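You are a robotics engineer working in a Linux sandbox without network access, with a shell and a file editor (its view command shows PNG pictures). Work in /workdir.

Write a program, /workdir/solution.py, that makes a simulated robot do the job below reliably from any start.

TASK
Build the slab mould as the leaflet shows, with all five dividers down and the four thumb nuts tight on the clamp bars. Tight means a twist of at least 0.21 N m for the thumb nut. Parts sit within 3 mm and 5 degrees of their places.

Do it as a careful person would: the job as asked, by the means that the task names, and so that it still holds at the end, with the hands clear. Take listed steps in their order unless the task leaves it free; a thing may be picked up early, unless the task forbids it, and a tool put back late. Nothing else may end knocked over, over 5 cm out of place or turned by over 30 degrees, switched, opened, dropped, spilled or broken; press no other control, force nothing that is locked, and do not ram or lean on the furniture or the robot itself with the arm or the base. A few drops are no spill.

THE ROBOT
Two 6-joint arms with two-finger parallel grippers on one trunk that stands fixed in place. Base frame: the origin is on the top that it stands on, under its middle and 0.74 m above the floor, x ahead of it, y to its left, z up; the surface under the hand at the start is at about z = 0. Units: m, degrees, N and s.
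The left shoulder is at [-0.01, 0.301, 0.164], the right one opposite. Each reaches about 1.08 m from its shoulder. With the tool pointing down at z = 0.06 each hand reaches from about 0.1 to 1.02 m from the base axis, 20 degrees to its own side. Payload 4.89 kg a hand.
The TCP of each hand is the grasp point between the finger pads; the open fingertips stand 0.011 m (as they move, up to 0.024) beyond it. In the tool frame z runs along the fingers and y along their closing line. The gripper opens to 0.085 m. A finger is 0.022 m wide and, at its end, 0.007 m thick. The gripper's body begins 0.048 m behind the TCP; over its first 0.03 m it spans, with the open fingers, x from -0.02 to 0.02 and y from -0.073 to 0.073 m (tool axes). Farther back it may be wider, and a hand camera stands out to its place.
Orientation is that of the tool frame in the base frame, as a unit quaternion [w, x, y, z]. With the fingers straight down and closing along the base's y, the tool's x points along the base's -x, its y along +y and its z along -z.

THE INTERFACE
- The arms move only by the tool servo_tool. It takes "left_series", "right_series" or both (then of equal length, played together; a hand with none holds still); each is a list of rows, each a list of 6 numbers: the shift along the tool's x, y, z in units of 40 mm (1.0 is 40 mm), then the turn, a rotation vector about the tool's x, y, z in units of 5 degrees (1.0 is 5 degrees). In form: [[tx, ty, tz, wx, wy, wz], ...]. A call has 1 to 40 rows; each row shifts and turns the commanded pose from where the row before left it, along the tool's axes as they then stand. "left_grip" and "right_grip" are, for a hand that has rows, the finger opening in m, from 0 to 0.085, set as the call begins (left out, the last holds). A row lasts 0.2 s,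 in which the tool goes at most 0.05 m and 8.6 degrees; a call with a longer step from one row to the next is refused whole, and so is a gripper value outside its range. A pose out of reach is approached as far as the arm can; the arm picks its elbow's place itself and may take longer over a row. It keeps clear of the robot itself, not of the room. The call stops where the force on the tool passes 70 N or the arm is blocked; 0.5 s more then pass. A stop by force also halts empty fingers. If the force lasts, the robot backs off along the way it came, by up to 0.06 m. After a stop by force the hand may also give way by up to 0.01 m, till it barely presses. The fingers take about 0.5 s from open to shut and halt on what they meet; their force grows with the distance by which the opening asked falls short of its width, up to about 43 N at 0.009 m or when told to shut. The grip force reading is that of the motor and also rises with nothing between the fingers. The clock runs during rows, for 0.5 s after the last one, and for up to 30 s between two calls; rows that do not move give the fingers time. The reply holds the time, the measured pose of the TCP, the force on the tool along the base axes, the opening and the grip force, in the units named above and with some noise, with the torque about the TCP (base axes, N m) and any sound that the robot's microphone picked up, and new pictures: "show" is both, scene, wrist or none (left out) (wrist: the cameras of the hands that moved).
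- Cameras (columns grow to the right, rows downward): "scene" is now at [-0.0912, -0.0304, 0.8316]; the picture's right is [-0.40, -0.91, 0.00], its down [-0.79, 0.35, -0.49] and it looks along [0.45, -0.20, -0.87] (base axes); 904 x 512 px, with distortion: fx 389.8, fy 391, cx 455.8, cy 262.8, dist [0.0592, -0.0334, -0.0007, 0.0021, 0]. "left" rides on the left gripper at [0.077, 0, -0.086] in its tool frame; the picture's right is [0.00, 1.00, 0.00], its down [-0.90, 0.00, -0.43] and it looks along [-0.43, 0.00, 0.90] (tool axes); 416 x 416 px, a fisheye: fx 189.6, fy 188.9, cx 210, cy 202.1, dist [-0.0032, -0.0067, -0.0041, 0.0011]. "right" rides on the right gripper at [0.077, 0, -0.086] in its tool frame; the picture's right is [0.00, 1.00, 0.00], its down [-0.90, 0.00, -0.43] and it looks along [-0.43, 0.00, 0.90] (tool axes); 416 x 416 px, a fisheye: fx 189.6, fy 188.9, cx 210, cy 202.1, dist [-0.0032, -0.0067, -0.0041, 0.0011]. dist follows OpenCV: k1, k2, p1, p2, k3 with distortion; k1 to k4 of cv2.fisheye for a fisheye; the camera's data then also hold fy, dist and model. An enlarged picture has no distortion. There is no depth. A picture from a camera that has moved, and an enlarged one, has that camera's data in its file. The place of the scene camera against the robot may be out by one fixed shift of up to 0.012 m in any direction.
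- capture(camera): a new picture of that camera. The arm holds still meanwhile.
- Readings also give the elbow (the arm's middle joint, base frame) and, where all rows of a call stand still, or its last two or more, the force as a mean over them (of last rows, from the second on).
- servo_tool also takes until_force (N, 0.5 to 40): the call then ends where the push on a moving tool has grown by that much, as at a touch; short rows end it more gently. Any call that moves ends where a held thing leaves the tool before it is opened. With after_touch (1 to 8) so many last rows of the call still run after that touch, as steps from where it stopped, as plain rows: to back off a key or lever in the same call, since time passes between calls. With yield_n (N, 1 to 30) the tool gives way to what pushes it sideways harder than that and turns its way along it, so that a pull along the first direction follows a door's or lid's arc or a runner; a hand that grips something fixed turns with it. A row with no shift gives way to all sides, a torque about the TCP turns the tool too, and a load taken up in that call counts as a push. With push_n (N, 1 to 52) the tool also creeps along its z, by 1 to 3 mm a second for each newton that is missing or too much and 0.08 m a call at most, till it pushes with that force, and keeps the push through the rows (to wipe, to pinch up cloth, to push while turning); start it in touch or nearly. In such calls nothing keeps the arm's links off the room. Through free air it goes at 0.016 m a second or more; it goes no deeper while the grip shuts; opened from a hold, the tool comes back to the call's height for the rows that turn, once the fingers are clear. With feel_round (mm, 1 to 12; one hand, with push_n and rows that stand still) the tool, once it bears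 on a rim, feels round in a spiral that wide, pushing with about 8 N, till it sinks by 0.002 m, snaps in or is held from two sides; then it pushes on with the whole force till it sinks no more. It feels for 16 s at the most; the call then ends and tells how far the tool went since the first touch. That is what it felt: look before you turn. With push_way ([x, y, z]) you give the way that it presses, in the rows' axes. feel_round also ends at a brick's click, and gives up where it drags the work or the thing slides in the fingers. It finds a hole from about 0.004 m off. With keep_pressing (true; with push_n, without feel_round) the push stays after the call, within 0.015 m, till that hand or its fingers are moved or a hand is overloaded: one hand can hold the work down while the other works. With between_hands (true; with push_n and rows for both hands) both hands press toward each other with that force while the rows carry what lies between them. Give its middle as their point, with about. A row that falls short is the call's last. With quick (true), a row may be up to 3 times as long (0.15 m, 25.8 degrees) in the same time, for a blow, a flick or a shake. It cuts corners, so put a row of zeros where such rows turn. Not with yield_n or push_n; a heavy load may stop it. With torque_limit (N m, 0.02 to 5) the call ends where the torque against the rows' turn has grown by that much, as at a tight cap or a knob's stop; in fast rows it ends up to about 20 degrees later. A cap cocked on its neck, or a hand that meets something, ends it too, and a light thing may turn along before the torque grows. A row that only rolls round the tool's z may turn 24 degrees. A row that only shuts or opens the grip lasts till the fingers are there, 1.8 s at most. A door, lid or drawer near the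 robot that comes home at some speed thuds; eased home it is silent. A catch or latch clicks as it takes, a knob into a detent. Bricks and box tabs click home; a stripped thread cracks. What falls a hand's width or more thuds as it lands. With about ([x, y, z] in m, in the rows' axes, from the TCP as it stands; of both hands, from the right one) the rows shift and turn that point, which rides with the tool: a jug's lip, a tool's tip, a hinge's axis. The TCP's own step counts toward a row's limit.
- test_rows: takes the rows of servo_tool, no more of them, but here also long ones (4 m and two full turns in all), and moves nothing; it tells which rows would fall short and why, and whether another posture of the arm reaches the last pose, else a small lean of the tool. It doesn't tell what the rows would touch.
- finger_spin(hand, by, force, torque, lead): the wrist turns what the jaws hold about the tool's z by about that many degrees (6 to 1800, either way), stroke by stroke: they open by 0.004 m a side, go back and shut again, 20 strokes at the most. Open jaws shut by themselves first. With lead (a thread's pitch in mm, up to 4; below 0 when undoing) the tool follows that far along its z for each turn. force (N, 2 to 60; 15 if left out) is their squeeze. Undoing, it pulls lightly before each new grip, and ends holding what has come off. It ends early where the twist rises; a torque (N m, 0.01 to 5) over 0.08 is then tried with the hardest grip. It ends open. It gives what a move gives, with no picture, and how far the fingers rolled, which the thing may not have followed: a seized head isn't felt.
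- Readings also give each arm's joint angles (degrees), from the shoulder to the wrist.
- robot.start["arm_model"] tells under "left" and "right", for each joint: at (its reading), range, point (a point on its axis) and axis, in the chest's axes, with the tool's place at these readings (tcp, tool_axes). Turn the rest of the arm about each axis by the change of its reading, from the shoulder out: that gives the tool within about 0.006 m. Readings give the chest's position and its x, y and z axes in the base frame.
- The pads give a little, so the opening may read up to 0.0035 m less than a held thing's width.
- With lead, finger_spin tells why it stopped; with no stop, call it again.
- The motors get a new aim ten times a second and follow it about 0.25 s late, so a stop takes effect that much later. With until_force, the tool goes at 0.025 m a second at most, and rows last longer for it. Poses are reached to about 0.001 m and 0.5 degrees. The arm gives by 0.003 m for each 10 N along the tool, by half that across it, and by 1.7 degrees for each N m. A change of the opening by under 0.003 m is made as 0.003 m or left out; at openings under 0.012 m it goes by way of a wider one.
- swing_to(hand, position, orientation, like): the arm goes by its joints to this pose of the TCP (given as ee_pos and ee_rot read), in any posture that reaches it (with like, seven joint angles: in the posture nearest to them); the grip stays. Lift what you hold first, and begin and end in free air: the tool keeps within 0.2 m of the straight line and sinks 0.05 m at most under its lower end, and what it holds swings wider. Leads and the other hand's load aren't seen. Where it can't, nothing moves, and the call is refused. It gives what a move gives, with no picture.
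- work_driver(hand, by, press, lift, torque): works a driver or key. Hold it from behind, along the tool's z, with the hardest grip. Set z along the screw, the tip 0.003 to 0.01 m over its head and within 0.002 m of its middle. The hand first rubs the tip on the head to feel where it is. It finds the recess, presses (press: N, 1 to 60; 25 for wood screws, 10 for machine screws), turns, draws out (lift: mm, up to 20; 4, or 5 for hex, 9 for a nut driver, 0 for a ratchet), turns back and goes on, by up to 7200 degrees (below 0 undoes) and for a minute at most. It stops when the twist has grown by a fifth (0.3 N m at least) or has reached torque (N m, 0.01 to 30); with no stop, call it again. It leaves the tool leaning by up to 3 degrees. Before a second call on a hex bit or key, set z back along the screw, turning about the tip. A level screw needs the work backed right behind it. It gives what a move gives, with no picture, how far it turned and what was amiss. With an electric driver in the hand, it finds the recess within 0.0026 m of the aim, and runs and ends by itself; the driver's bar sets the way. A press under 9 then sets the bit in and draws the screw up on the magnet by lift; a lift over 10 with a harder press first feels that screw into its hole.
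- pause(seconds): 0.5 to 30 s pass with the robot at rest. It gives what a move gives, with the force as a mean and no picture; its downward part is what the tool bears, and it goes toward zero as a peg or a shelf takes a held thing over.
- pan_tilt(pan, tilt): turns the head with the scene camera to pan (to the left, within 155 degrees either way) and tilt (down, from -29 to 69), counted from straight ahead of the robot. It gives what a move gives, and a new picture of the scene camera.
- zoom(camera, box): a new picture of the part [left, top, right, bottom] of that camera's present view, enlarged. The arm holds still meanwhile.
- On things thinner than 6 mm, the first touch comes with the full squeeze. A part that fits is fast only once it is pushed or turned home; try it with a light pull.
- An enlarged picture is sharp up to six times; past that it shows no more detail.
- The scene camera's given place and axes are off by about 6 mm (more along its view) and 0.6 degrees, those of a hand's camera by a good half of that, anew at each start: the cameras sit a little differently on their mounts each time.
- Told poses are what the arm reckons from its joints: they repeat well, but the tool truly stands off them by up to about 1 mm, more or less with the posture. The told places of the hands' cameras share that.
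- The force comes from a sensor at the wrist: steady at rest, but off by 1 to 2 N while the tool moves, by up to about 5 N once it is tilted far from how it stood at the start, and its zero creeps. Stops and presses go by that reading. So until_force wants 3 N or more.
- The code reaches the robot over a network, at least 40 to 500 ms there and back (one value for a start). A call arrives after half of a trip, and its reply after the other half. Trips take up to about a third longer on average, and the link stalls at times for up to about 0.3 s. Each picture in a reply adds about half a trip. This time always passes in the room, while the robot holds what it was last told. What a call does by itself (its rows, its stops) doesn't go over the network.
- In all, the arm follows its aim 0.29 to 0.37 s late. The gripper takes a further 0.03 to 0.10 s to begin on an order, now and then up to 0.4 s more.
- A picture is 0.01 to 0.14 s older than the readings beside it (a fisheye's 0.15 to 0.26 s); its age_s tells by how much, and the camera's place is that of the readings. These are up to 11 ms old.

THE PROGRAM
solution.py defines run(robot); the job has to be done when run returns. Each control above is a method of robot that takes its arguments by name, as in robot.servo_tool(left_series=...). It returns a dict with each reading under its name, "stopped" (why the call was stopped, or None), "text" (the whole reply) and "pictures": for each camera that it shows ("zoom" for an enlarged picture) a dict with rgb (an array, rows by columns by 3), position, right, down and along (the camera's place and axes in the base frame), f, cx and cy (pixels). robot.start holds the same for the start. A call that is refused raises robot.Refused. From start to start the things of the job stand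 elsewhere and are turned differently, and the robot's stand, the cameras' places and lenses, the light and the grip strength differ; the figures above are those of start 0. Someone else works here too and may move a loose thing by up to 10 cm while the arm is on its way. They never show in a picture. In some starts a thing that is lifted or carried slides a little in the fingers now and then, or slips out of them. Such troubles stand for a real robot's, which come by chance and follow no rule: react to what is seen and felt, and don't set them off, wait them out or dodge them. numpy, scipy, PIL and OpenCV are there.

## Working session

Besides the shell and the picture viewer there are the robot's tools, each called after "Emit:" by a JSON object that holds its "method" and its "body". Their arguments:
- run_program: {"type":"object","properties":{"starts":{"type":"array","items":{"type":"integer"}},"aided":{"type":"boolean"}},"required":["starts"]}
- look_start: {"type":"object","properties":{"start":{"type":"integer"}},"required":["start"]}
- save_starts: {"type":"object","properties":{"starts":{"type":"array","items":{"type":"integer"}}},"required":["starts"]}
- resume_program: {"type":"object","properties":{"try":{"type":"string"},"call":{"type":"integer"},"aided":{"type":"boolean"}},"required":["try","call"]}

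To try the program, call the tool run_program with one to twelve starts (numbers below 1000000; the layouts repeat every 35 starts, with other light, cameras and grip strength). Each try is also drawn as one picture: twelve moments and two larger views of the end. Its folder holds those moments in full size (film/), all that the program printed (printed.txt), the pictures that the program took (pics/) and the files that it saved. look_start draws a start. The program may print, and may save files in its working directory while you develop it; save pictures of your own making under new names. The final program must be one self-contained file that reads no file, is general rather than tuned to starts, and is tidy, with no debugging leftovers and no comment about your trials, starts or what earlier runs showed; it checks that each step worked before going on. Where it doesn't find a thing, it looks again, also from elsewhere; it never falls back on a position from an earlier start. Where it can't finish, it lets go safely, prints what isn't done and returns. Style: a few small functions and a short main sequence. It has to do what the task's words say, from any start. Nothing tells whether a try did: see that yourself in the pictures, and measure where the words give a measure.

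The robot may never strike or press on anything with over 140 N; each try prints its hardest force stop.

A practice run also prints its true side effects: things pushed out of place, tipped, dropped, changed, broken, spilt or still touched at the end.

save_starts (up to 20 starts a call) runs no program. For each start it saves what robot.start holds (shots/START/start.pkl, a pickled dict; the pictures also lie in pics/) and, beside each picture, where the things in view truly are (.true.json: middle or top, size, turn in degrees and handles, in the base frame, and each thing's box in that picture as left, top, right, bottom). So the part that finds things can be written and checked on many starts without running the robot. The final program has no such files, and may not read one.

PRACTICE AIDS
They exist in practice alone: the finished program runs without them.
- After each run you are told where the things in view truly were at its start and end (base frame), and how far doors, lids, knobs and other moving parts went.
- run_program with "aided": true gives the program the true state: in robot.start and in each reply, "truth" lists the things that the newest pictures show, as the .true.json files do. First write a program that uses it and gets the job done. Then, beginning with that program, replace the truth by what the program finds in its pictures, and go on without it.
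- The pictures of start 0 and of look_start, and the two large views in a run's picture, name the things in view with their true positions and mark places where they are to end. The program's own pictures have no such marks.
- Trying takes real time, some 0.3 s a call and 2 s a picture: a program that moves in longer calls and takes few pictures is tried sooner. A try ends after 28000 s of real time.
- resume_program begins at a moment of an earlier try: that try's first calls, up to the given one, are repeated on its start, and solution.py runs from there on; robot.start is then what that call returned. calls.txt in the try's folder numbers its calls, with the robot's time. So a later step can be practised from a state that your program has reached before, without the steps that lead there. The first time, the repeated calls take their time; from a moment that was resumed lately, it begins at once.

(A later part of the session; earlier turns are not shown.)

```bash
cd /workdir && cat src/25_find.py src/27_fallen.py src/30_arm.py
```

```text
# ---------------------------------------------------------------- finding things in a picture

CELL, CELLS = 2 * MM, 210


def slid(plan, x, y):
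    """The plan's values at an offset (m) from each cell."""
    return cv2.warpAffine(plan, np.float32([[1, 0, -x / CELL], [0, 1, -y / CELL]]), plan.shape[::-1])


def peaks(score, count, least, apart):
    score = score.copy()
    for _ in range(count):
        _, best, _, (column, row) = cv2.minMaxLoc(score)
        if best < least:
            return
        cv2.circle(score, (column, row), round(apart / CELL), 0, -1)
        yield best, pose((column - CELLS) * CELL, (row - CELLS) * CELL)


def match_outline(view, tint, centre, sides, yaws, least=.55):
    """Places (score, pose) near centre, best first, where a level outline has the tint inside and not outside. A side
    of the outline is (x, y, inward axis, inward sign, length, weight)."""
    plan, found = view.from_above(view.tints[tint], centre, CELL, CELLS), []
    for yaw in yaws:
        turned = cv2.warpAffine(plan, cv2.getRotationMatrix2D((CELLS, CELLS), float(yaw), 1), plan.shape,
                                borderValue=np.nan)
        steps = [np.clip(cv2.patchNaNs(np.roll(turned, -2, 1 - k) - np.roll(turned, 2, 1 - k), 0), -1, 1) for k in (0, 1)]
        lines = {(k, length): cv2.blur(steps[k], (1, round(length / CELL))[::1 - 2 * k])
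                 for k, length in {(side[2], side[4]) for side in sides}}
        score = sum(sign * weight * slid(lines[k, length], x, y) for x, y, k, sign, length, weight in sides)
        found += [(s, centre @ pose(yaw=yaw) @ T) for s, T in peaks(cv2.blur(score, (3, 3)), 4, least, .016)]
    kept = []
    for s, T in sorted(found, key=lambda f: -f[0]):
        if all((abs((inv(K) @ T)[:2, 3]) > [.06, .018]).any() for _, K in kept):
            kept.append((s, T))
    return kept


def match_discs(view, centre, count=8):
    """Places (score, pose) of dark discs as wide as a nut."""
    plan = view.from_above(view.tints["dark"], centre, CELL, CELLS)
    rim = [np.clip(np.nan_to_num(slid(plan, *way * .0095) - slid(plan, *way * .021)), -1, 1)
           for way in ring(0, 0, 0, 1000)[:, 2, :2]]
    score = np.sort(rim, 0)[:9].mean(0) * (plan > .8)
    return [(s, centre @ T) for s, T in peaks(cv2.blur(score, (3, 3)), count, .3, .025)]


def locate(view, kind, T, boxes=(), doubt=.008):
    """A standing part's pose near T, with its grooves on the side where they show, and how well it is borne out."""
    turn = 0 if kind is NUT else min(4., np.degrees(doubt / kind.length * 1.5))
    spread = dict(x=.01, y=.01, yaw=turn + .01)
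    if kind is BASE:    # it has to be found before the cameras are calibrated
        spread["z"] = .008
    fits = [fit([view], kind.edges, T @ pose(yaw=flip), spread, boxes, dict(x=doubt * 1.3, y=doubt, yaw=turn))
            for flip in ((0, 180) if kind in (SIDE, END) else (0,))]
    return max(fits, key=lambda f: f[1])


def spot(view, kind, boxes=(), foot=None):
    """Standing parts of a kind that the picture shows, as (trust, pose)."""
    foot, eye = kind.foot if foot is None else foot, view.told[:3, 3]
    if kind is NUT:
        matches = match_discs(view, pose(.38, eye[1], foot + .6 * kind.height))
    else:
        x, y = kind.length / 2, max(kind.width / 2, .004)
        sides = [side for s in (-1, 1) for side in ((0, -s * y, 1, s, kind.length, .35), (-s * x, 0, 0, s, kind.width, .15))]
        matches = match_outline(view, kind.tint, pose(.38, eye[1], foot + kind.height), sides, np.arange(-90, 90, 2.5))
    found = []
    for score, T in [m for m in matches if not hidden(eye, m[1][None, :3, 3], boxes)[0]][:6]:
        T, share = locate(view, kind, raised(T, foot - T[2, 3]), boxes, .002 if kind is NUT else .008)
        steepness = (eye[2] - foot) / norm(eye - T[:3, 3])
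        found.append((score * share * steepness ** .5, raised(T, foot - T[2, 3])))
    return found


def sightings(views, kind, boxes=(), foot=None):
    """Poses at which the pictures show a part of the kind, the surest first. A second picture adds to the trust."""
    groups = []
    for trust, T in sorted((found for view in views for found in spot(view, kind, boxes, foot)), key=lambda f: -f[0]):
        for first, trusts in groups:
            if gap(first, T)[0] < .015:
                trusts.append(trust)
                break
        else:
            groups.append((T, [trust]))
    return [T for T, trusts in sorted(groups, key=lambda g: -g[1][0] - .3 * sum(g[1][1:2])) if trusts[0] > .45]


def roundness(view, points):
    """How clearly the picture shows, at each point, a dark lump of a nut's size with a sharp rim."""
    samples = points[:, None, None] + np.arange(.007, .02, .003)[:, None, None] * ring(0, 0, 0, 1000, 24)[:, 2]
    dark = view.sample(view.tints["dark"], samples.reshape(-1, 3)).reshape(samples.shape[:3])
    outward, sideways = dark[:, :-2] - dark[:, 2:], abs(np.roll(dark, 1, 2) - np.roll(dark, -1, 2))[:, 1:-1]
    steps = np.nan_to_num(np.clip((outward - sideways) / (abs(outward) + .15), 0, 1) * (dark[:, :-2] > .8)).max(1)
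    return np.sort(steps)[:, :18].mean(1)


def standing_nuts(views, boxes):
    """Sightings of nuts that two pictures bear out as round, as shadows and dark gaps are not."""
    def borne_out(T):
        points = apply(T, list(itertools.product((0, -.002, .002), (0, -.002, .002), [KNOB])))
        return sum(sorted(roundness(view, points).max() for view in views if view.sees(points[:1], boxes)[0])[-2:]) > .82
    return filter(borne_out, sightings(views, NUT, boxes))


def find_room(views, base):
    """Boxes for the leaflets that stand like tents at the back, the far wall with its window sill and, last, the
    right wall. A wall that does not show is taken to be close by."""
    def best(x, y, sides, yaws, *tests):
        found = [match for view in views for match in match_outline(view, "pale", pose(x, view.told[1, 3] + y), sides, yaws, .7)]
        for likely in tests:
            kept = [(score, T) for score, T in found if likely(T)]
            votes = [own + sum(score for score, S in kept if abs(S - T)[sides[0][2], 3] < .01) for own, T in kept]
            yield from [kept[np.argmax(votes)][1]] if kept else []

    front = [(0, 0, 0, 1, .42, .6), (.016, -.2125, 1, 1, .03, .2), (.016, .2125, 1, -1, .03, .2)]
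    leaflets = [*best(.5, 0, front, np.arange(-12, 13), lambda T: .1 < (T - base)[0, 3] and gap(T, base)[0] < .36,
                      lambda T: .1 < (T - base)[0, 3] < .33 and (T - base)[1, 3] > .8)]
    far = [*best(.6, 0, [(0, 0, 0, 1, .25, 1)], [0], lambda T: .62 < T[0, 3] < .9)] or [T @ pose(.21) for T in leaflets[:1]]
    right = [*best(.35, -.3, [(0, 0, 1, -1, .5, 1)], [0], lambda T: (T - base)[1, 3] < -.4)] or [pose(y=-.5) @ base]
    leaves = [(pose(.075, 0, .13, pitch=30), .15), (pose(.17, 0, .13, pitch=-8.7), .132)]
    return ([(T @ leaf, np.array([.004, .218, half])) for T in leaflets for leaf, half in leaves]
            + [(pose(T[0, 3] + .5), np.array([.53, 2, 2])) for T in far]
            + [(pose(T[0, 3], base[1, 3] + 1.2, .178), np.array([.055, 1, .025])) for T in far]
            + [(pose(0, T[1, 3] - .5), np.array([2, .495, 2])) for T in right])


# ---------------------------------------------------------------- finding a part that lies anyhow

ANY_WAY = dict(x=.004, y=.004, z=.004, yaw=3, pitch=3, roll=8)


class Sketch:
    """The straight edges in a picture, as a camera at its place that looks straight down would show them."""
    FOCAL, HALF, TURNS = 220, 340, 18

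    def __init__(self, view, tint):
        self.eye = view.camera[:3, 3]
        plan, tinted = (view.from_above(image, pose(*self.eye[:2]), self.eye[2] / self.FOCAL, self.HALF)
                        for image in (view.image, view.tints[tint]))
        unseen, tinted = (cv2.dilate(np.uint8(mask), np.ones((7, 7))) > 0 for mask in (np.isnan(tinted), tinted > .6))
        detector = cv2.createLineSegmentDetector(quant=1.)
        found = [detector.detect(np.uint8(np.nan_to_num(plan[..., k]).clip(0, 255)))[0] for k in (0, 2)]
        blank, self.lines = np.ones((self.TURNS, *unseen.shape), np.uint8), []
        for a, b in (line.reshape(2, 2) for lines in found if lines is not None for line in lines):
            u, v = np.linspace(a, b, 9).astype(int).clip(0, 2 * self.HALF).T
            for k in (-1, 0, 1):
                cv2.line(blank[(self.turn(b - a) + k) % self.TURNS], np.int32(a * 8), np.int32(b * 8), 0, shift=3)
            if norm(b - a) > 25 and (tinted & ~unseen)[v, u].mean() > .6:
                self.lines.append(np.c_[(np.array([a, b]) - self.HALF) / self.FOCAL, [-1, -1]])
        self.nearness = np.array([np.exp(-(cv2.distanceTransform(b, cv2.DIST_L2, 3).clip(0, 9) / 1.8) ** 2) for b in blank])
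        self.nearness[:, np.pad(unseen[1:-1, 1:-1], 1, constant_values=True)] = .4

    def turn(self, way):
        return np.round(np.arctan2(way[..., 1], way[..., 0]) / np.pi * self.TURNS).astype(int) % self.TURNS

    def support(self, starts, ends, count=8):
        """How well lines in space lie on edges of the picture."""
        a, b = ((p - self.eye)[..., :2] / (self.eye - p)[..., 2:] * self.FOCAL + self.HALF + .5 for p in (starts, ends))
        turn = self.turn(b - a)
        points = ((a + (b - a) * (i + .5) / count).astype(int).clip(0, 2 * self.HALF) for i in range(count))
        return sum(self.nearness[turn, p[..., 1], p[..., 0]] for p in points) / count


def rods(sketches):
    """Straight edges in space that all pictures bear out, as (start, end), the best first."""
    found = []
    for sketch in sketches:
        for rays in sketch.lines:
            heights = np.mgrid[0:.11:.003, 0:.11:.003].reshape(2, -1)
            a, b = sketch.eye + rays[:, None] * (sketch.eye[2] - heights)[..., None]
            length = norm(b - a, axis=1)
            score = np.mean([other.support(a, b) for other in sketches], 0) - .4 * abs(b - a)[:, 2] / length
            for _ in range(2):
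                i = score.argmax()
                found.append((score[i] + length[i], a[i], b[i]))
                score[abs((a + b)[:, 2] - (a + b)[i, 2]) < .024] = 0
    return [rod for _, *rod in sorted(found, key=lambda f: -f[0])]


def box_edges(kind):
    """The twelve edges of a part's box: their ends, and the outward normals of the two faces that meet there."""
    axes = [np.roll(np.eye(3), -k, 0) * [[1], [a], [b]] for k in range(3) for a in (-1, 1) for b in (-1, 1)]
    along, one, other = np.swapaxes(axes, 0, 1)
    return np.stack([(one + other + s * along + [0, 0, 1]) * kind.size / 2 for s in (-1, 1)], 1), np.stack([one, other], 1)


def outline_support(sketches, kind, poses):
    """For each pose, how well the edges of the part's box that face the cameras lie on edges of the pictures."""
    ends, normals = box_edges(kind)
    a, b = (ends[:, k] @ np.swapaxes(poses[:, :3, :3], 1, 2) + poses[:, None, :3, 3] for k in (0, 1))
    total = weights = 0
    for sketch in sketches:
        eye = (sketch.eye - poses[:, None, :3, 3]) @ poses[:, :3, :3] - ends[:, 0]
        weight = ((eye[:, :, None] * normals).sum(-1).max(-1) > 0) * np.minimum(np.repeat(kind.size, 4), .05)
        total, weights = total + (weight * sketch.support(a, b)).sum(1), weights + weight.sum(1)
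    return total / weights


def along_rod(sketches, kind, a, b):
    """The best pose of a part that has one of its long edges on a rod."""
    (x, y, z), spare = b - a, max(kind.length - norm(b - a), 0) / 2 + .006
    rod = pose(*(a + b) / 2, np.degrees(np.arctan2(y, x)), -np.degrees(np.arctan2(z, np.hypot(x, y))))
    rolls = np.array([rod @ pose(roll=roll) @ pose(y=s * kind.width / 2) for roll in range(0, 360, 9) for s in (-1, 1)])
    rolls = rolls[[apply(T, box_edges(kind)[0][:4].mean(1))[:, 2].min() > -.008 for T in rolls]]
    poses = (rolls[:, None] @ np.array([pose(x) for x in np.arange(-spare, spare, .004)])).reshape(-1, 4, 4)
    score = outline_support(sketches, kind, poses)
    return score.max(), poses[score.argmax()]


def right_way_up(views, kind, T):
    """Of a box's two poses, the one with a divider's slots where the pictures show them, else with its top up."""
    def merit(S):
        slots = apply(S, np.reshape(SLOTS.get(kind, ()), (-1, 1, 3)) + np.outer([-1, 0, 1], [.006, 0, 0]))
        marks = [norm(np.diff(cv2.remap(view.image, np.float32([view.project(slot)]), None, cv2.INTER_LINEAR)[0], axis=0), axis=1).min()
                 for view in views for slot in slots if view.sees(slot).all()]
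        return np.minimum(marks, 40).sum() / (len(marks) + 1) + 3 * S[2, 2]
    return max(T, T @ pose(z=kind.height, pitch=180), key=merit)


def sunk(points, boxes):
    """The share of the points that lie well inside the boxes or under the table."""
    cores = [(T, np.maximum(half - .004, .004)) for T, half in boxes]
    return np.mean((box_overlap(np.c_[points, np.zeros(len(points))][:, None], cores) > 0) | (points[:, 2] < -.004))


def distinct(items, points, apart, count):
    """The first few items whose points do not all lie near those of an earlier one."""
    kept = []
    for item in items:
        own = points(item)
        if len(kept) < count and all(norm(own[:, None] - other, axis=2).min(1).max() > apart for other in kept):
            kept.append(own)
            yield item


def find_lying(views, kind, boxes):
    """Poses, as (trust, pose), of a board, bar or divider that may lie in any way and is none of the boxes."""
    name, ends, inside = "white" if kind is LONG else kind.tint, box_edges(kind)[0], part_balls(kind)[:, :3]
    sketches = [Sketch(view, name) for view in views]
    known = [(T, half + .002) for T, half in boxes if half[1] < .1]
    new = [rod for rod in distinct(rods(sketches), np.array, .006, 300)
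           if box_overlap(np.c_[rod, [0, 0]][:, None], known).min() < 0]
    guesses = sorted((along_rod(sketches, kind, *rod) for rod in new[:90]), key=lambda guess: -guess[0])
    guesses = [T for _, T in guesses if sunk(apply(T, inside), boxes) < .2]
    edges = np.concatenate([strokes(pair / MM, closed=False) for pair in ends])
    for T in distinct(guesses, lambda T: apply(T, ends[:4].reshape(-1, 3)), .004, 24):
        for reaches in ((5, 3, 2), (3, 2, 2)):
            T, share = fit(views, edges, T, ANY_WAY, boxes + [kind.box(T)], reaches=reaches)
        tint = np.concatenate([view.sample(view.tints[name], apply(T, inside)) for view in views])
        if sunk(apply(T, inside), boxes) < .1:
            tinted = sum(tint > .4) / (sum(np.isfinite(tint)) + 1)
            yield share * (outline_support(sketches, kind, T[None])[0] * tinted) ** .5, right_way_up(views, kind, T)


def dark_lumps(views, boxes):
    """Places in space, as (trust, pose), at which all pictures show something like a nut."""
    for first in views:
        eye = first.camera[:3, 3]
        for _, T in match_discs(first, pose(*eye[:2], .02), 20):
            near = T[:3, 3] + np.array(list(itertools.product((0, -.003, .003), (0, -.003, .003), (0,))))
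            points = (eye + np.multiply.outer(eye[2] - np.arange(.009, .105, .004), near - eye) / (eye[2] - .02)).reshape(-1, 3)
            seen = [np.repeat(view.sees(points[::9], boxes), 9) for view in views]
            trust = sum(shown * roundness(view, points) for view, shown in zip(views, seen)) / (sum(seen) + 1)
            yield trust.max(), pose(*points[trust.argmax()])


def nut_poses(views, zooms, point, boxes):
    """Poses, as (trust, pose), of a nut near a point that may lie in any way."""
    edges = np.concatenate([ring(0, 0, z, r, round(2 * r)) for z, r in ((16.8, 14.5), (5.2, 14.6), (0, 7.7), (0, 4.5), (17, 4.5))])

    def solid(T):
        return [(T @ pose(z=z, yaw=yaw), np.array([r, .27 * r, half]))
                for yaw in range(0, 180, 30) for z, r, half in ((KNOB, .014, .006), (.003, .0076, .003))]
    for yaw, pitch in [(0, 0), (0, 180)] + [(yaw, 90) for yaw in range(0, 360, 30)]:
        T = pose(*point, yaw, pitch) @ pose(z=-.01)
        turns = dict(pitch=1, roll=10 if pitch == 90 else 1)
        for pictures, reaches in ((views, (5, 3, 2)), (zooms, (10, 6, 4)), (zooms, (4, 3, 3))):
            T, share = fit(pictures, edges, T, dict(x=.004, y=.004, z=.004, **turns), boxes + solid(T), reaches=reaches)
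        yield share * (1.1 if pitch == 180 else 1), T    # a nut on its head also shows the edges of an upright one


def resting(kind, T):
    """The kind and the pose by which a part that lies anyhow is best described."""
    if kind is NUT:
        yaw, tilt = np.degrees(np.arctan2(T[1, 2], T[0, 2])), tilt_of(T)
        T = pose(*T[:3, 3], yaw, tilt)
        for fallen in [NUT_ON_SIDE, NUT_ON_HEAD][:round(tilt / 90)]:
            kind, T = fallen, T @ inv(fallen.step)
    elif T[2, 2] < abs(T[2, 1]):
        kind, T = LYING[kind], T @ pose(yaw=180 * (T[2, 1] > 0)) @ inv(LYING[kind].step)
    return kind, T


# ---------------------------------------------------------------- driving an arm

TOOL = np.diag([-1., 1., -1., 1.])


class Trouble(Exception):
    """A step did not go as it should."""


class NoWay(Trouble):
    """An arm cannot get where it is needed."""


def between(A, B, step=.048, turn=8.3):
    """Poses along the straight way from A to B, B included."""
    spin = Rotation.from_matrix(A[:3, :3].T @ B[:3, :3]).as_rotvec()
    count = int(max(1, np.ceil(gap(A, B)[0] / step), np.ceil(np.degrees(norm(spin)) / turn)))
    return [frame(A[:3, :3] @ Rotation.from_rotvec(spin * s).as_matrix(), A[:3, 3] + (B - A)[:3, 3] * s)
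            for s in np.arange(1, count + 1) / count]


class Arm:
    """One arm with its gripper and camera. aim is the commanded pose of the hand, pose the measured one."""

    def __init__(self, robot, side, readings):
        self.robot, self.side, self.readings, self.other = robot, side, readings, None
        self.linkage = Linkage(np.add(readings["arm_model"][side]["point"][0], readings["chest position"]))
        self.aim = self.pose
        self.bracket = inv(self.pose) @ camera_pose(readings["pictures"][side])
        self.mount = np.eye(4)    # where the camera truly is, from where it is told to be
        self.held, self.hold = None, None    # the part in the fingers and its pose in the hand's frame
        self.errand = None    # what is to be done with that part

    def reading(self, name):
        return np.array(self.readings[f"{self.side}_{name}"], float)

    @property
    def pose(self):
        w, x, y, z = self.reading("ee_rot")
        return frame(Rotation.from_quat([x, y, z, w]).as_matrix(), self.reading("ee_pos")) @ TOOL

    @property
    def opening(self):
        return float(np.clip(self.reading("gripper_width"), 0, .085))

    @property
    def load(self):
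        return carried(self.hold, part_balls(self.held.kind, .003)) if self.held else NO_LOAD

    def feels(self, kind):
        """Whether the fingers stand as far apart as such a part is wide."""
        return max(kind.width - .004, .0012) < self.opening < kind.width + .004

    def body(self):
        return np.r_[self.linkage.balls([self.pose], self.opening)[0][0], self.linkage.column]

    def rows(self, poses):
        steps = [TOOL @ inv(A) @ B @ TOOL for A, B in zip([self.aim, *poses], poses)]
        return [[*map(float, S[:3, 3] / .04), *map(float, Rotation.from_matrix(S[:3, :3]).as_rotvec(degrees=True) / 5)]
                for S in steps]

    def follow(self, poses, grip=None, **options):
        """Send the hand through the poses. Returns why it stopped early, or None."""
        if grip is not None:
            options[f"{self.side}_grip"] = float(min(grip, .085))
        for i in range(0, len(poses), 40):
            start, end = self.aim, poses[i:i + 40][-1]
            reply = self.robot.servo_tool(**{f"{self.side}_series": self.rows(poses[i:i + 40])}, **options)
            self.readings.update(reply)
            stop = reply["stopped"] or ("out of reach" if "out of reach" in reply["text"] else None)
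            if stop and "row's line" in stop:
                way = (end - start)[:3, 3]
                self.aim = pose(*way * (way @ (self.pose - end)[:3, 3]) / (way @ way + 1e-12)) @ end
            else:
                self.aim = self.pose if stop or "push_n" in options else end
            if stop:
                return stop
        return None

    def move(self, *goals, rest=0, **options):
        poses = [T for A, B in zip([self.aim, *goals], goals) for T in between(A, B)]
        return self.follow(poses + poses[-1:] * rest, **options)

    def grip(self, opening):
        self.follow([self.aim], grip=opening)

    def look(self):
        """A picture taken with the hand at rest."""
        self.follow([self.aim], show="wrist")
        view = View(self.readings["pictures"][self.side], self)
        shift, turn = gap(view.hand, self.aim)
        if shift > 1.5 * MM or turn > .6:
            self.aim = view.hand
        return view

    def zoom(self, view, point, half=35):
        u, v = np.clip(view.project(point), half, np.array(view.rgb.shape[1::-1]) - half).astype(int).tolist()
        reply = self.robot.zoom(camera=self.side, box=[u - half, v - half, u + half, v + half])
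        return View(reply["pictures"]["zoom"], self)
```

```bash
cd /workdir && cat src/35_bench.py src/40_plan.py
```

```text
# ---------------------------------------------------------------- what is known of the table

VOXEL, GRID_CORNER, GRID_SHAPE = .01, np.array([-.1, -1.1, .005]), (90, 200, 30)


def clutter_distance(views, boxes):
    """For each voxel over the table, how far it is from coloured things other than the boxes."""
    index = np.indices(GRID_SHAPE[:2] + (14,)).reshape(3, -1).T
    for view in views:
        index = index[view.sample(view.tints["coloured"], GRID_CORNER + index * VOXEL) != 0]
    points, votes = GRID_CORNER + index * VOXEL, 0
    for view in views:
        eye = view.camera[:3, 3]
        known = hidden(eye, 2 * points - eye, [(T, half + .012) for T, half in boxes])
        votes = votes + (view.sample(view.tints["coloured"], points) == 1) * ~known
    free = np.ones(GRID_SHAPE, bool)
    free[tuple(index[votes >= 3].T)] = free[-1, -1, 0] = False
    return distance_transform_edt(free) * VOXEL


class Bench:
    """The arms, the base, the parts, the walls and whatever else is in the way."""

    def __init__(self, robot):
        self.readings = dict(robot.start)
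        left, right = self.arms = [Arm(robot, side, self.readings) for side in ("left", "right")]
        left.other, right.other = right, left
        self.base, self.parts, self.room, self.clutter = None, [], [], np.ones(GRID_SHAPE)
        self.lost = []       # parts that have fallen, at their last known poses
        self.found = None    # the one of them that has just been seen, while room is made round it
        self.rack = {}       # for each divider, the piece of the rack that it stood in
        self.bumps = []      # boxes for unseen things that a hand has met
        self.mistakes = []   # places where a closer look showed no part
        self.setbacks = 0    # how many steps in a row have gone wrong
        self.rounds, self.ready = itertools.count(), False

    def loose(self, kind=None):
        return [part for part in self.parts if part.seat is None and kind in (None, part.kind)]

    def built(self, kind=None):
        return [part for part in self.parts if part.seat is not None and kind in (None, part.kind)]

    def open_slots(self, kind):
        return [slot for slot in range(kind.count) if slot not in [part.slot for part in self.built(kind)]]

    def move_base(self, T):
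        self.base.pose = T
        for part in self.built():
            part.pose = T @ part.seat

    def put(self, part, T):
        part.pose = T
        if part.kind.foot and T[2, 3] > .003:
            self.rack[part] = T @ pose(z=.012 - part.kind.foot), np.array([.05, .0165, .012])

    def lose(self, part):
        """Note that it is no longer known how a part lies."""
        part.slot = part.seat = None
        if part in self.parts:
            self.parts.remove(part)
            self.lost.append(part)

    def surroundings(self, *but):
        """Boxes of everything but the mould, held parts and the parts named."""
        but = [*but, *(arm.held for arm in self.arms)]
        return [part.box for part in self.loose() + [self.found] if part and part not in but] + self.room + [*self.rack.values()]

    def boxes(self, *but):
        if not self.base:
            return []
        studs = [(self.base.pose @ pose(x, y, STUD_TOP / 2), np.array([.004, .004, STUD_TOP / 2])) for x, y, _ in STUDS]
        return self.surroundings(*but) + studs + [part.box for part in [self.base] + self.built() if part not in but]

    def from_clutter(self, points):
        index = np.clip(np.round((points - GRID_CORNER) / VOXEL).astype(int), 0, np.array(GRID_SHAPE) - 1)
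        return self.clutter[tuple(np.moveaxis(index, -1, 0))]

    def overlap(self, balls, boxes):
        """How deep balls cut into the boxes or into the clutter, for each pose."""
        clutter = balls[..., 3] + VOXEL - self.from_clutter(balls[..., :3])
        return np.maximum(box_overlap(balls, boxes + self.bumps) + MM, clutter.max(-1))

    def vacant(self, kind, T, *but):
        """Whether a part could stand there, with all else where it is."""
        return box_overlap(carried([T], part_balls(kind) * [1, 1, 1, 0]), [
            (S, half + .004) for S, half in self.room + [p.box for p in [self.base] + self.parts if p not in but]])[0] < 0

    def take_stock(self, views):
        """Find all loose parts anew."""
        self.parts = self.built() + [arm.held for arm in self.arms if arm.held]
        self.bumps, self.rack = [], {part: box for part, box in self.rack.items() if part in self.parts}
        for kind in (SIDE, LONG, CROSS, BAR, END, NUT):
            found = [(sum(gap(T, wrong)[0] < .02 for wrong in self.mistakes), T)
                     for T in (standing_nuts(views, self.boxes()) if kind is NUT else sightings(views, kind, self.room))]
            for mistakes, T in sorted(found, key=lambda f: f[0]):
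                if mistakes < 2 and sum(part.kind is kind for part in self.parts) < kind.count and self.vacant(kind, T):
                    self.parts.append(Part(kind, T))
                    self.put(self.parts[-1], T)
        clutter = clutter_distance(views, self.boxes())
        self.clutter = np.maximum(clutter, self.clutter) if self.ready else clutter    # what has fallen since is no clutter

    def confirm(self, view, part, doubt=.006, least=.8):
        """Measure a loose part where it is thought to be. Returns whether it is there."""
        T, share = locate(view, part.kind, part.pose, self.boxes(part), doubt)
        if share > .8:
            self.put(part, T)
        return share > least

    def track(self, view, part):
        """Find a loose part that may have been moved. Returns whether it was found."""
        found = [T for trust, T in spot(view, part.kind, self.room, part.pose[2, 3])
                 if trust > .6 and gap(T, part.pose)[0] < .16
                 and all(gap(T, other.pose)[0] > .012 for other in self.parts if other is not part)
                 and self.vacant(part.kind, T, *self.loose())]
        if found:
            T = min(found, key=lambda T: gap(T, part.pose)[0])
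            turned = part.kind not in (SIDE, END) and gap(T, part.pose)[1] > 90
            self.put(part, T @ pose(yaw=180 * turned))
        return bool(found) and self.confirm(view, part, .002)

    def review(self, view, but=None):
        """Bring the loose parts that a close picture shows well up to date."""
        for part in self.loose():
            points = apply(part.pose, part.kind.edges[:, 2])
            if part is not but and norm((part.pose - view.told)[:2, 3]) < .18 and view.sees(points, self.boxes(part)).mean() > .7:
                self.confirm(view, part) or self.track(view, part)

    def refresh(self, view, target):
        """Bring a part and its neighbours up to date. Returns whether the part is there."""
        self.review(view, target)
        return self.track(view, target) or target.kind is NUT and self.confirm(view, target)

    def measure_mould(self, view, boxes=(), doubt=0.):
        """Measure where the mould stands, then each board on it. Returns the share of its edges that is borne out."""
        edges = np.concatenate([BASE.edges] + [apply(part.seat, part.kind.edges) for part in self.built()])
        T, share = fit([view], edges, self.base.pose, dict(x=.005, y=.005, z=.0005, yaw=2), self.boxes() + list(boxes),
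                       dict(x=doubt, y=doubt, yaw=300 * doubt) if doubt else None)
        if share > .7:
            self.move_base(T)
            for part in self.built(SIDE) + self.built(END) + self.built(LONG):
                S, good = fit([view], part.kind.edges, part.pose, dict(x=.0005, y=.0005, yaw=.25),
                              self.boxes(part) + list(boxes), reaches=(2, 2))
                if good > .7:
                    part.seat = inv(T) @ S
            self.move_base(raised(T, -T[2, 3]))
        return share

    def track_mould(self, view, boxes=()):
        """Find the mould, which may have been moved. Returns whether it was found."""
        before = self.base.pose
        if self.measure_mould(view, boxes) > .8 or self.measure_mould(view, boxes, .012) > .75:
            return True
        guesses = [T for _, T in spot(view, BASE)] + [
            T @ inv(part.seat) for part in self.built(SIDE) for _, T in spot(view, SIDE, foot=BASE.height)]
        for T in guesses:
            self.move_base(T @ pose(yaw=180 * (gap(T, before)[1] > 90)))
            if gap(T, before)[0] < .2 and self.measure_mould(view, boxes, .004) > .8:
                return True
        self.move_base(before)
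        return False


# ---------------------------------------------------------------- ways through the air

TOO_RISKY = 3.    # a cost of 1 stands for touching, and each further 1 for a millimetre of overlap
CRUISE = .125     # the height at which a hand or its load passes over the things on the table
HIGH = .38        # the height of a hand that looks over the table or waits


def price(depth, margin):
    return np.clip(1 + depth / margin, 0, 1) + np.maximum(depth, 0) / MM


def risk(bench, arm, hands, opening, load=NO_LOAD, part=None, margin=.005, others=None):
    """The cost of each pose of a hand. With a part named, that part and the load may touch things."""
    balls, own = arm.linkage.balls(hands, opening, load)
    others = arm.other.linkage.column if others is None else others
    things = bench.overlap(balls[:, len(load) if part else 0:], bench.boxes(part))
    return np.maximum(price(things, margin), price(3 * np.maximum(own, ball_overlap(balls, others) + .008), .075))


def around(arm, radius, bearing, z, yaw, pitch=0., roll=0.):
    """A hand's pose, given from the arm's column."""
    x, y, _ = arm.linkage.shoulder
    return pose(x + radius * np.cos(np.radians(bearing)), y + radius * np.sin(np.radians(bearing)), z, yaw, pitch, roll)


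def polar(arm, T):
    """The arguments of around for a pose, with the yaw unwound as the wrist has it."""
    x, y, _ = T[:3, 3] - arm.linkage.shoulder
    _, pitch, roll = Rotation.from_matrix(T[:3, :3]).as_euler("ZYX", degrees=True)
    yaw = arm.linkage.heading(T) + arm.linkage.twist(T)
    return np.array([np.hypot(x, y), np.degrees(np.arctan2(y, x)), T[2, 3], yaw, pitch, roll])


def ways(arm, start, goal, height):
    """Ways from start to goal, the plainest first: up, round the arm's column, down."""
    a, b = polar(arm, start), polar(arm, goal)
    for extra, radius, early in itertools.product((0, .08, .2, .35), (None, .36, .43, .5, .28), (None, 1, 0)):
        stops = np.array([a, a, a, a, b, b, b, b])
        stops[1:7, 2] = np.maximum(stops[1:7, 2], height + extra)
        if radius:
            stops[2:6, 0] = radius
        if early is not None:
            stops[3:5, 3:] = (b if early else a)[3:]
        way = []
        for p, q in zip(stops, stops[1:]):
            out, turn, up = (q - p)[:3]
            count = int(np.ceil(max(norm([out, np.radians(turn) * max(p[0], q[0]), up]) / .047, norm((q - p)[3:]) / 8)))
            way += [around(arm, *p + (q - p) * (i + 1) / count) for i in range(count)]
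        yield way or [goal]


def route(bench, arm, start, goal, opening, load=NO_LOAD, others=None):
    """The safest way from start to goal, as (cost, poses)."""
    hang = max([TIP] + [T[2, 3] - z + r - .005 for T in (start, goal) for *_, z, r in carried(T, load)])
    first, last = risk(bench, arm, [start, goal], opening, load, margin=.025, others=others)
    best = np.inf, np.inf, None
    for way in ways(arm, start, goal, CRUISE + hang):
        dense = [T for A, B in zip([start, *way], way) for T in between(A, B, .025, 9)]
        costs = risk(bench, arm, dense, opening, load, margin=.025, others=others)
        score = costs.max() + .3 * costs.mean() + .004 * len(way)
        if score < best[0]:
            best = score, costs.max(), way
        if costs.max() < max(first, last, .2) + .1:
            break
    return max(last, best[1] - max(0, first - 1)), best[2]


def stand_aside(bench, arm, swept):
    """Move the idle arm out of the space (balls) that the other one needs."""
    swept = swept[np.unique(np.round(swept / .02), axis=0, return_index=True)[1]]
    spots = np.array([arm.aim] + [around(arm, radius, bearing, z, bearing - 20 * arm.linkage.sign)
                                  for radius in (.3, .42) for bearing in range(-100, 101, 10) for z in (HIGH, .62)])
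    crowding = price(ball_overlap(arm.linkage.balls(spots, arm.opening, arm.load)[0], swept) + .008, .04)
    costs = crowding + risk(bench, arm, spots, arm.opening, arm.load, margin=.03) + norm(
        spots[:, :3, 3] - arm.aim[:3, 3], axis=1) / 2
    if crowding[0] < .2:
        return
    for i in np.argsort(costs)[:30]:
        if i == 0:
            break
        cost, way = route(bench, arm, arm.aim, spots[i], arm.opening, arm.load, arm.other.body())
        if cost < TOO_RISKY:
            travel(arm, way)
            break


def travel(arm, way, **options):
    stop = arm.move(*way, **options)
    if stop:
        raise Trouble(f"the {arm.side} arm was stopped on its way ({stop})")


def go(bench, arm, goal, then=(), grip=None, alone=True):
    """Take a hand to a pose in free air; if alone, with the other arm clear of that and of the poses that follow."""
    opening, limit = max(arm.opening, grip or 0), TOO_RISKY + max(0, bench.setbacks - 2)
    cost, way = route(bench, arm, arm.aim, goal, opening, arm.load)
    if cost < limit:
        if alone:
            stand_aside(bench, arm.other, arm.linkage.balls([*way, *then], opening, arm.load)[0].reshape(-1, 4))
        cost, way = route(bench, arm, arm.aim, goal, opening, arm.load, arm.other.body())
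    if cost >= limit:
        raise NoWay(f"the {arm.side} arm has no free way")
    stop = arm.move(*way, grip=grip)
    if stop and "left the tool" not in stop:
        bench.bumps.append((arm.pose @ pose(z=.12), np.array([.01, .01, .12])))
    if stop:
        raise Trouble(f"the {arm.side} arm was stopped on its way ({stop})")


# ---------------------------------------------------------------- choosing grips

LOOK, LOOK_OPENING = .085, .06    # how far back from its grip a hand looks at a part, and how wide open
THIN = .005    # parts lower than this are gripped with the fingertips resting on what they lie on
TIPPING = {NUT_ON_SIDE: (45, 0, .006), NUT_ON_HEAD: (36, .0045, .003)}    # the hand's lean; the knob's place on the pads
Grip = namedtuple("Grip", "cost arm part hand opening hold")    # hand: its pose in the part's frame; hold: the reverse
Plan = namedtuple("Plan", "cost grip slot turn opening")


def holds(kind, leaning=False, makeshift=False):
    """Ways to hold a part, as (cost, pose of the hand in the part's frame). Makeshift ones serve only to take it
    out of a tight spot."""
    if kind in TIPPING:
        full, aside, depth = TIPPING[kind]
        return [(2.5 * (lean < full), pose(z=kind.step[2, 3], pitch=lean) @ pose(-aside * np.sign(lean), 0, TIP - depth, flip))
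                for lean in (full, 0, 18, -18, -36) for flip in (0, 180)]
    offsets = [x for x in (0, .029, -.029, .056, -.056, .075, -.075) if abs(x) < (.3 + .05 * leaning) * kind.length]
    pitches = (0, 12, -12, 24, -24, 36, -36) if makeshift or leaning and kind is not NUT else (0,)
    rolls = (0, 6, -6, 12, -12) if makeshift and kind in (BAR, NUT) else (0,)
    flips, z = ((0,), .012) if kind is NUT else ((0, 180), max(kind.height - .014, .0105))
    if kind in LYING.values():
        z, pitches = (z - .004, pitches) if kind.height > THIN else (.0065, (0,))
    found = []
    for x, flip, pitch, roll in itertools.product(offsets, flips, pitches, rolls):
        hand = pose(x, 0, z + (.15 * abs(pitch) + .25 * abs(roll)) * MM, flip, pitch, roll) @ pose(z=TIP - .008)
        end = apply(inv(hand), (kind.length / 2 * (1 if flip else -1), 0, kind.height)) - EYE
        blind = kind.foot > 0 and end[0] < .6 * end[2]    # the divider's end would be out of the camera's sight
        found.append((abs(x) / .05 + abs(pitch - 3) / 25 + abs(roll) / 8 + 1.5 * blind, hand))
    return found


def site_costs(bench, arm, part, hands):
    """Cost and finger opening for each pose of a hand that takes or leaves a part."""
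    hands, width = np.array(hands), part.kind.width
    openings = width + np.array([.014, .007] if width > .01 else [.014])
    low = np.array([risk(bench, arm, hands, opening, part=part) + .4 * i for i, opening in enumerate(openings)])
    back = [risk(bench, arm, hands @ pose(z=z), opening, part=part)
            for z, opening in ((.025, openings[-1]), (LOOK, LOOK_OPENING))]
    return np.max([low.min(0), *back], 0) + abs(arm.linkage.twist(hands)) / 400, openings[low.argmin(0)]


def grips(bench, arm, part, options):
    """The best grip on a part for each way to hold it."""
    spins = [pose(yaw=yaw) for yaw in (range(0, 360, 15) if part.kind in (NUT, NUT_ON_HEAD) else (0,))]
    hands = np.array([[spin @ G for spin in spins] for _, G in options])
    costs, openings = [a.reshape(hands.shape[:2]) for a in site_costs(bench, arm, part, part.pose @ hands.reshape(-1, 4, 4))]
    return [Grip(cost + costs[i, j], arm, part, hands[i, j], openings[i, j], inv(G))
            for i, (j, (cost, G)) in enumerate(zip(costs.argmin(1), options))]


def easy_grips(bench, part, arms):
    """The grips by which a part can be got hold of at all, the best first."""
    found = [grip for arm in arms for grip in grips(bench, arm, part, holds(part.kind, True, True))]
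    return sorted((grip for grip in found if grip.cost < 2 * TOO_RISKY), key=lambda grip: grip.cost)


def plans(bench, arm, parts, slots, leaning):
    """For each part and slot, the ways in which an arm can take the one to the other."""
    kind = parts[0].kind
    options = holds(kind, leaning)
    turns = {SIDE: (0,), END: (0,), NUT: range(0, 360, 20)}.get(kind, (0, 180))
    takes = {part: grips(bench, arm, part, options) for part in parts}
    for slot in slots:
        ends = [(i, turn) for i in range(len(options)) for turn in turns]
        seat = bench.base.pose @ SEATS[kind][slot]
        costs, openings = site_costs(bench, arm, Part(kind, seat), [seat @ pose(yaw=turn) @ options[i][1] for i, turn in ends])
        if kind is NUT:    # the hand needs room to turn on clockwise
            costs += np.mean([np.minimum(np.roll(costs, step), 3) for step in range(1, 9)], 0)
        for part, ((i, turn), cost, opening) in itertools.product(parts, zip(ends, costs, openings)):
            distance = gap(arm.aim, part.pose)[0] + gap(part.pose, seat)[0]
            yield Plan(takes[part][i].cost + cost + distance / 3, takes[part][i], slot, turn, opening)


def over(T):
    return raised(T, CRUISE - T[2, 3])


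def carrying_cost(bench, grip, T):
    """What it costs, beyond the grips, to carry a part to a pose."""
    arm, part = grip.arm, grip.part
    load = carried(grip.hold, part_balls(part.kind))
    start, goal = part.pose @ grip.hand @ pose(z=LOOK), over(T) @ inv(grip.hold)
    ends = risk(bench, arm, [goal, T @ inv(grip.hold)] + [start] * (not arm.held), part.kind.width, load, part).max()
    return max(0, (ends if ends > TOO_RISKY else max(ends, route(bench, arm, start, goal, part.kind.width, load)[0])) - .8)


def best_plan(bench, parts, slots, arms, upright=False):
    """The next part to build in, chosen so that the other parts of its kind can follow."""
    best = {}
    for leaning in (False, True):
        found = sorted((plan for arm in arms for plan in plans(bench, arm, parts, slots, leaning)), key=lambda p: p.cost)
        for pair in itertools.product(parts, slots):
            for plan in [plan for plan in found if (plan.grip.part, plan.slot) == pair][:12]:
                if pair in best and plan.cost > best[pair].cost - .2:
                    break
                if plan.cost < 2 * TOO_RISKY:
                    seat = bench.base.pose @ SEATS[parts[0].kind][plan.slot] @ pose(yaw=plan.turn)
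                    plan = plan._replace(cost=plan.cost + carrying_cost(bench, plan.grip, seat))
                best[pair] = min(best.get(pair, plan), plan, key=lambda p: p.cost)
        table = [[min(best[part, slot].cost, 8 + best[part, slot].cost / 1e3) for slot in slots] for part in parts]
        chosen = [best[parts[i], slots[j]] for i, j in zip(*linear_sum_assignment(table))]
        if max(plan.cost for plan in chosen) < 2 or upright or parts[0].kind is NUT:
            break
    return min(chosen, key=lambda plan: plan.cost)
```

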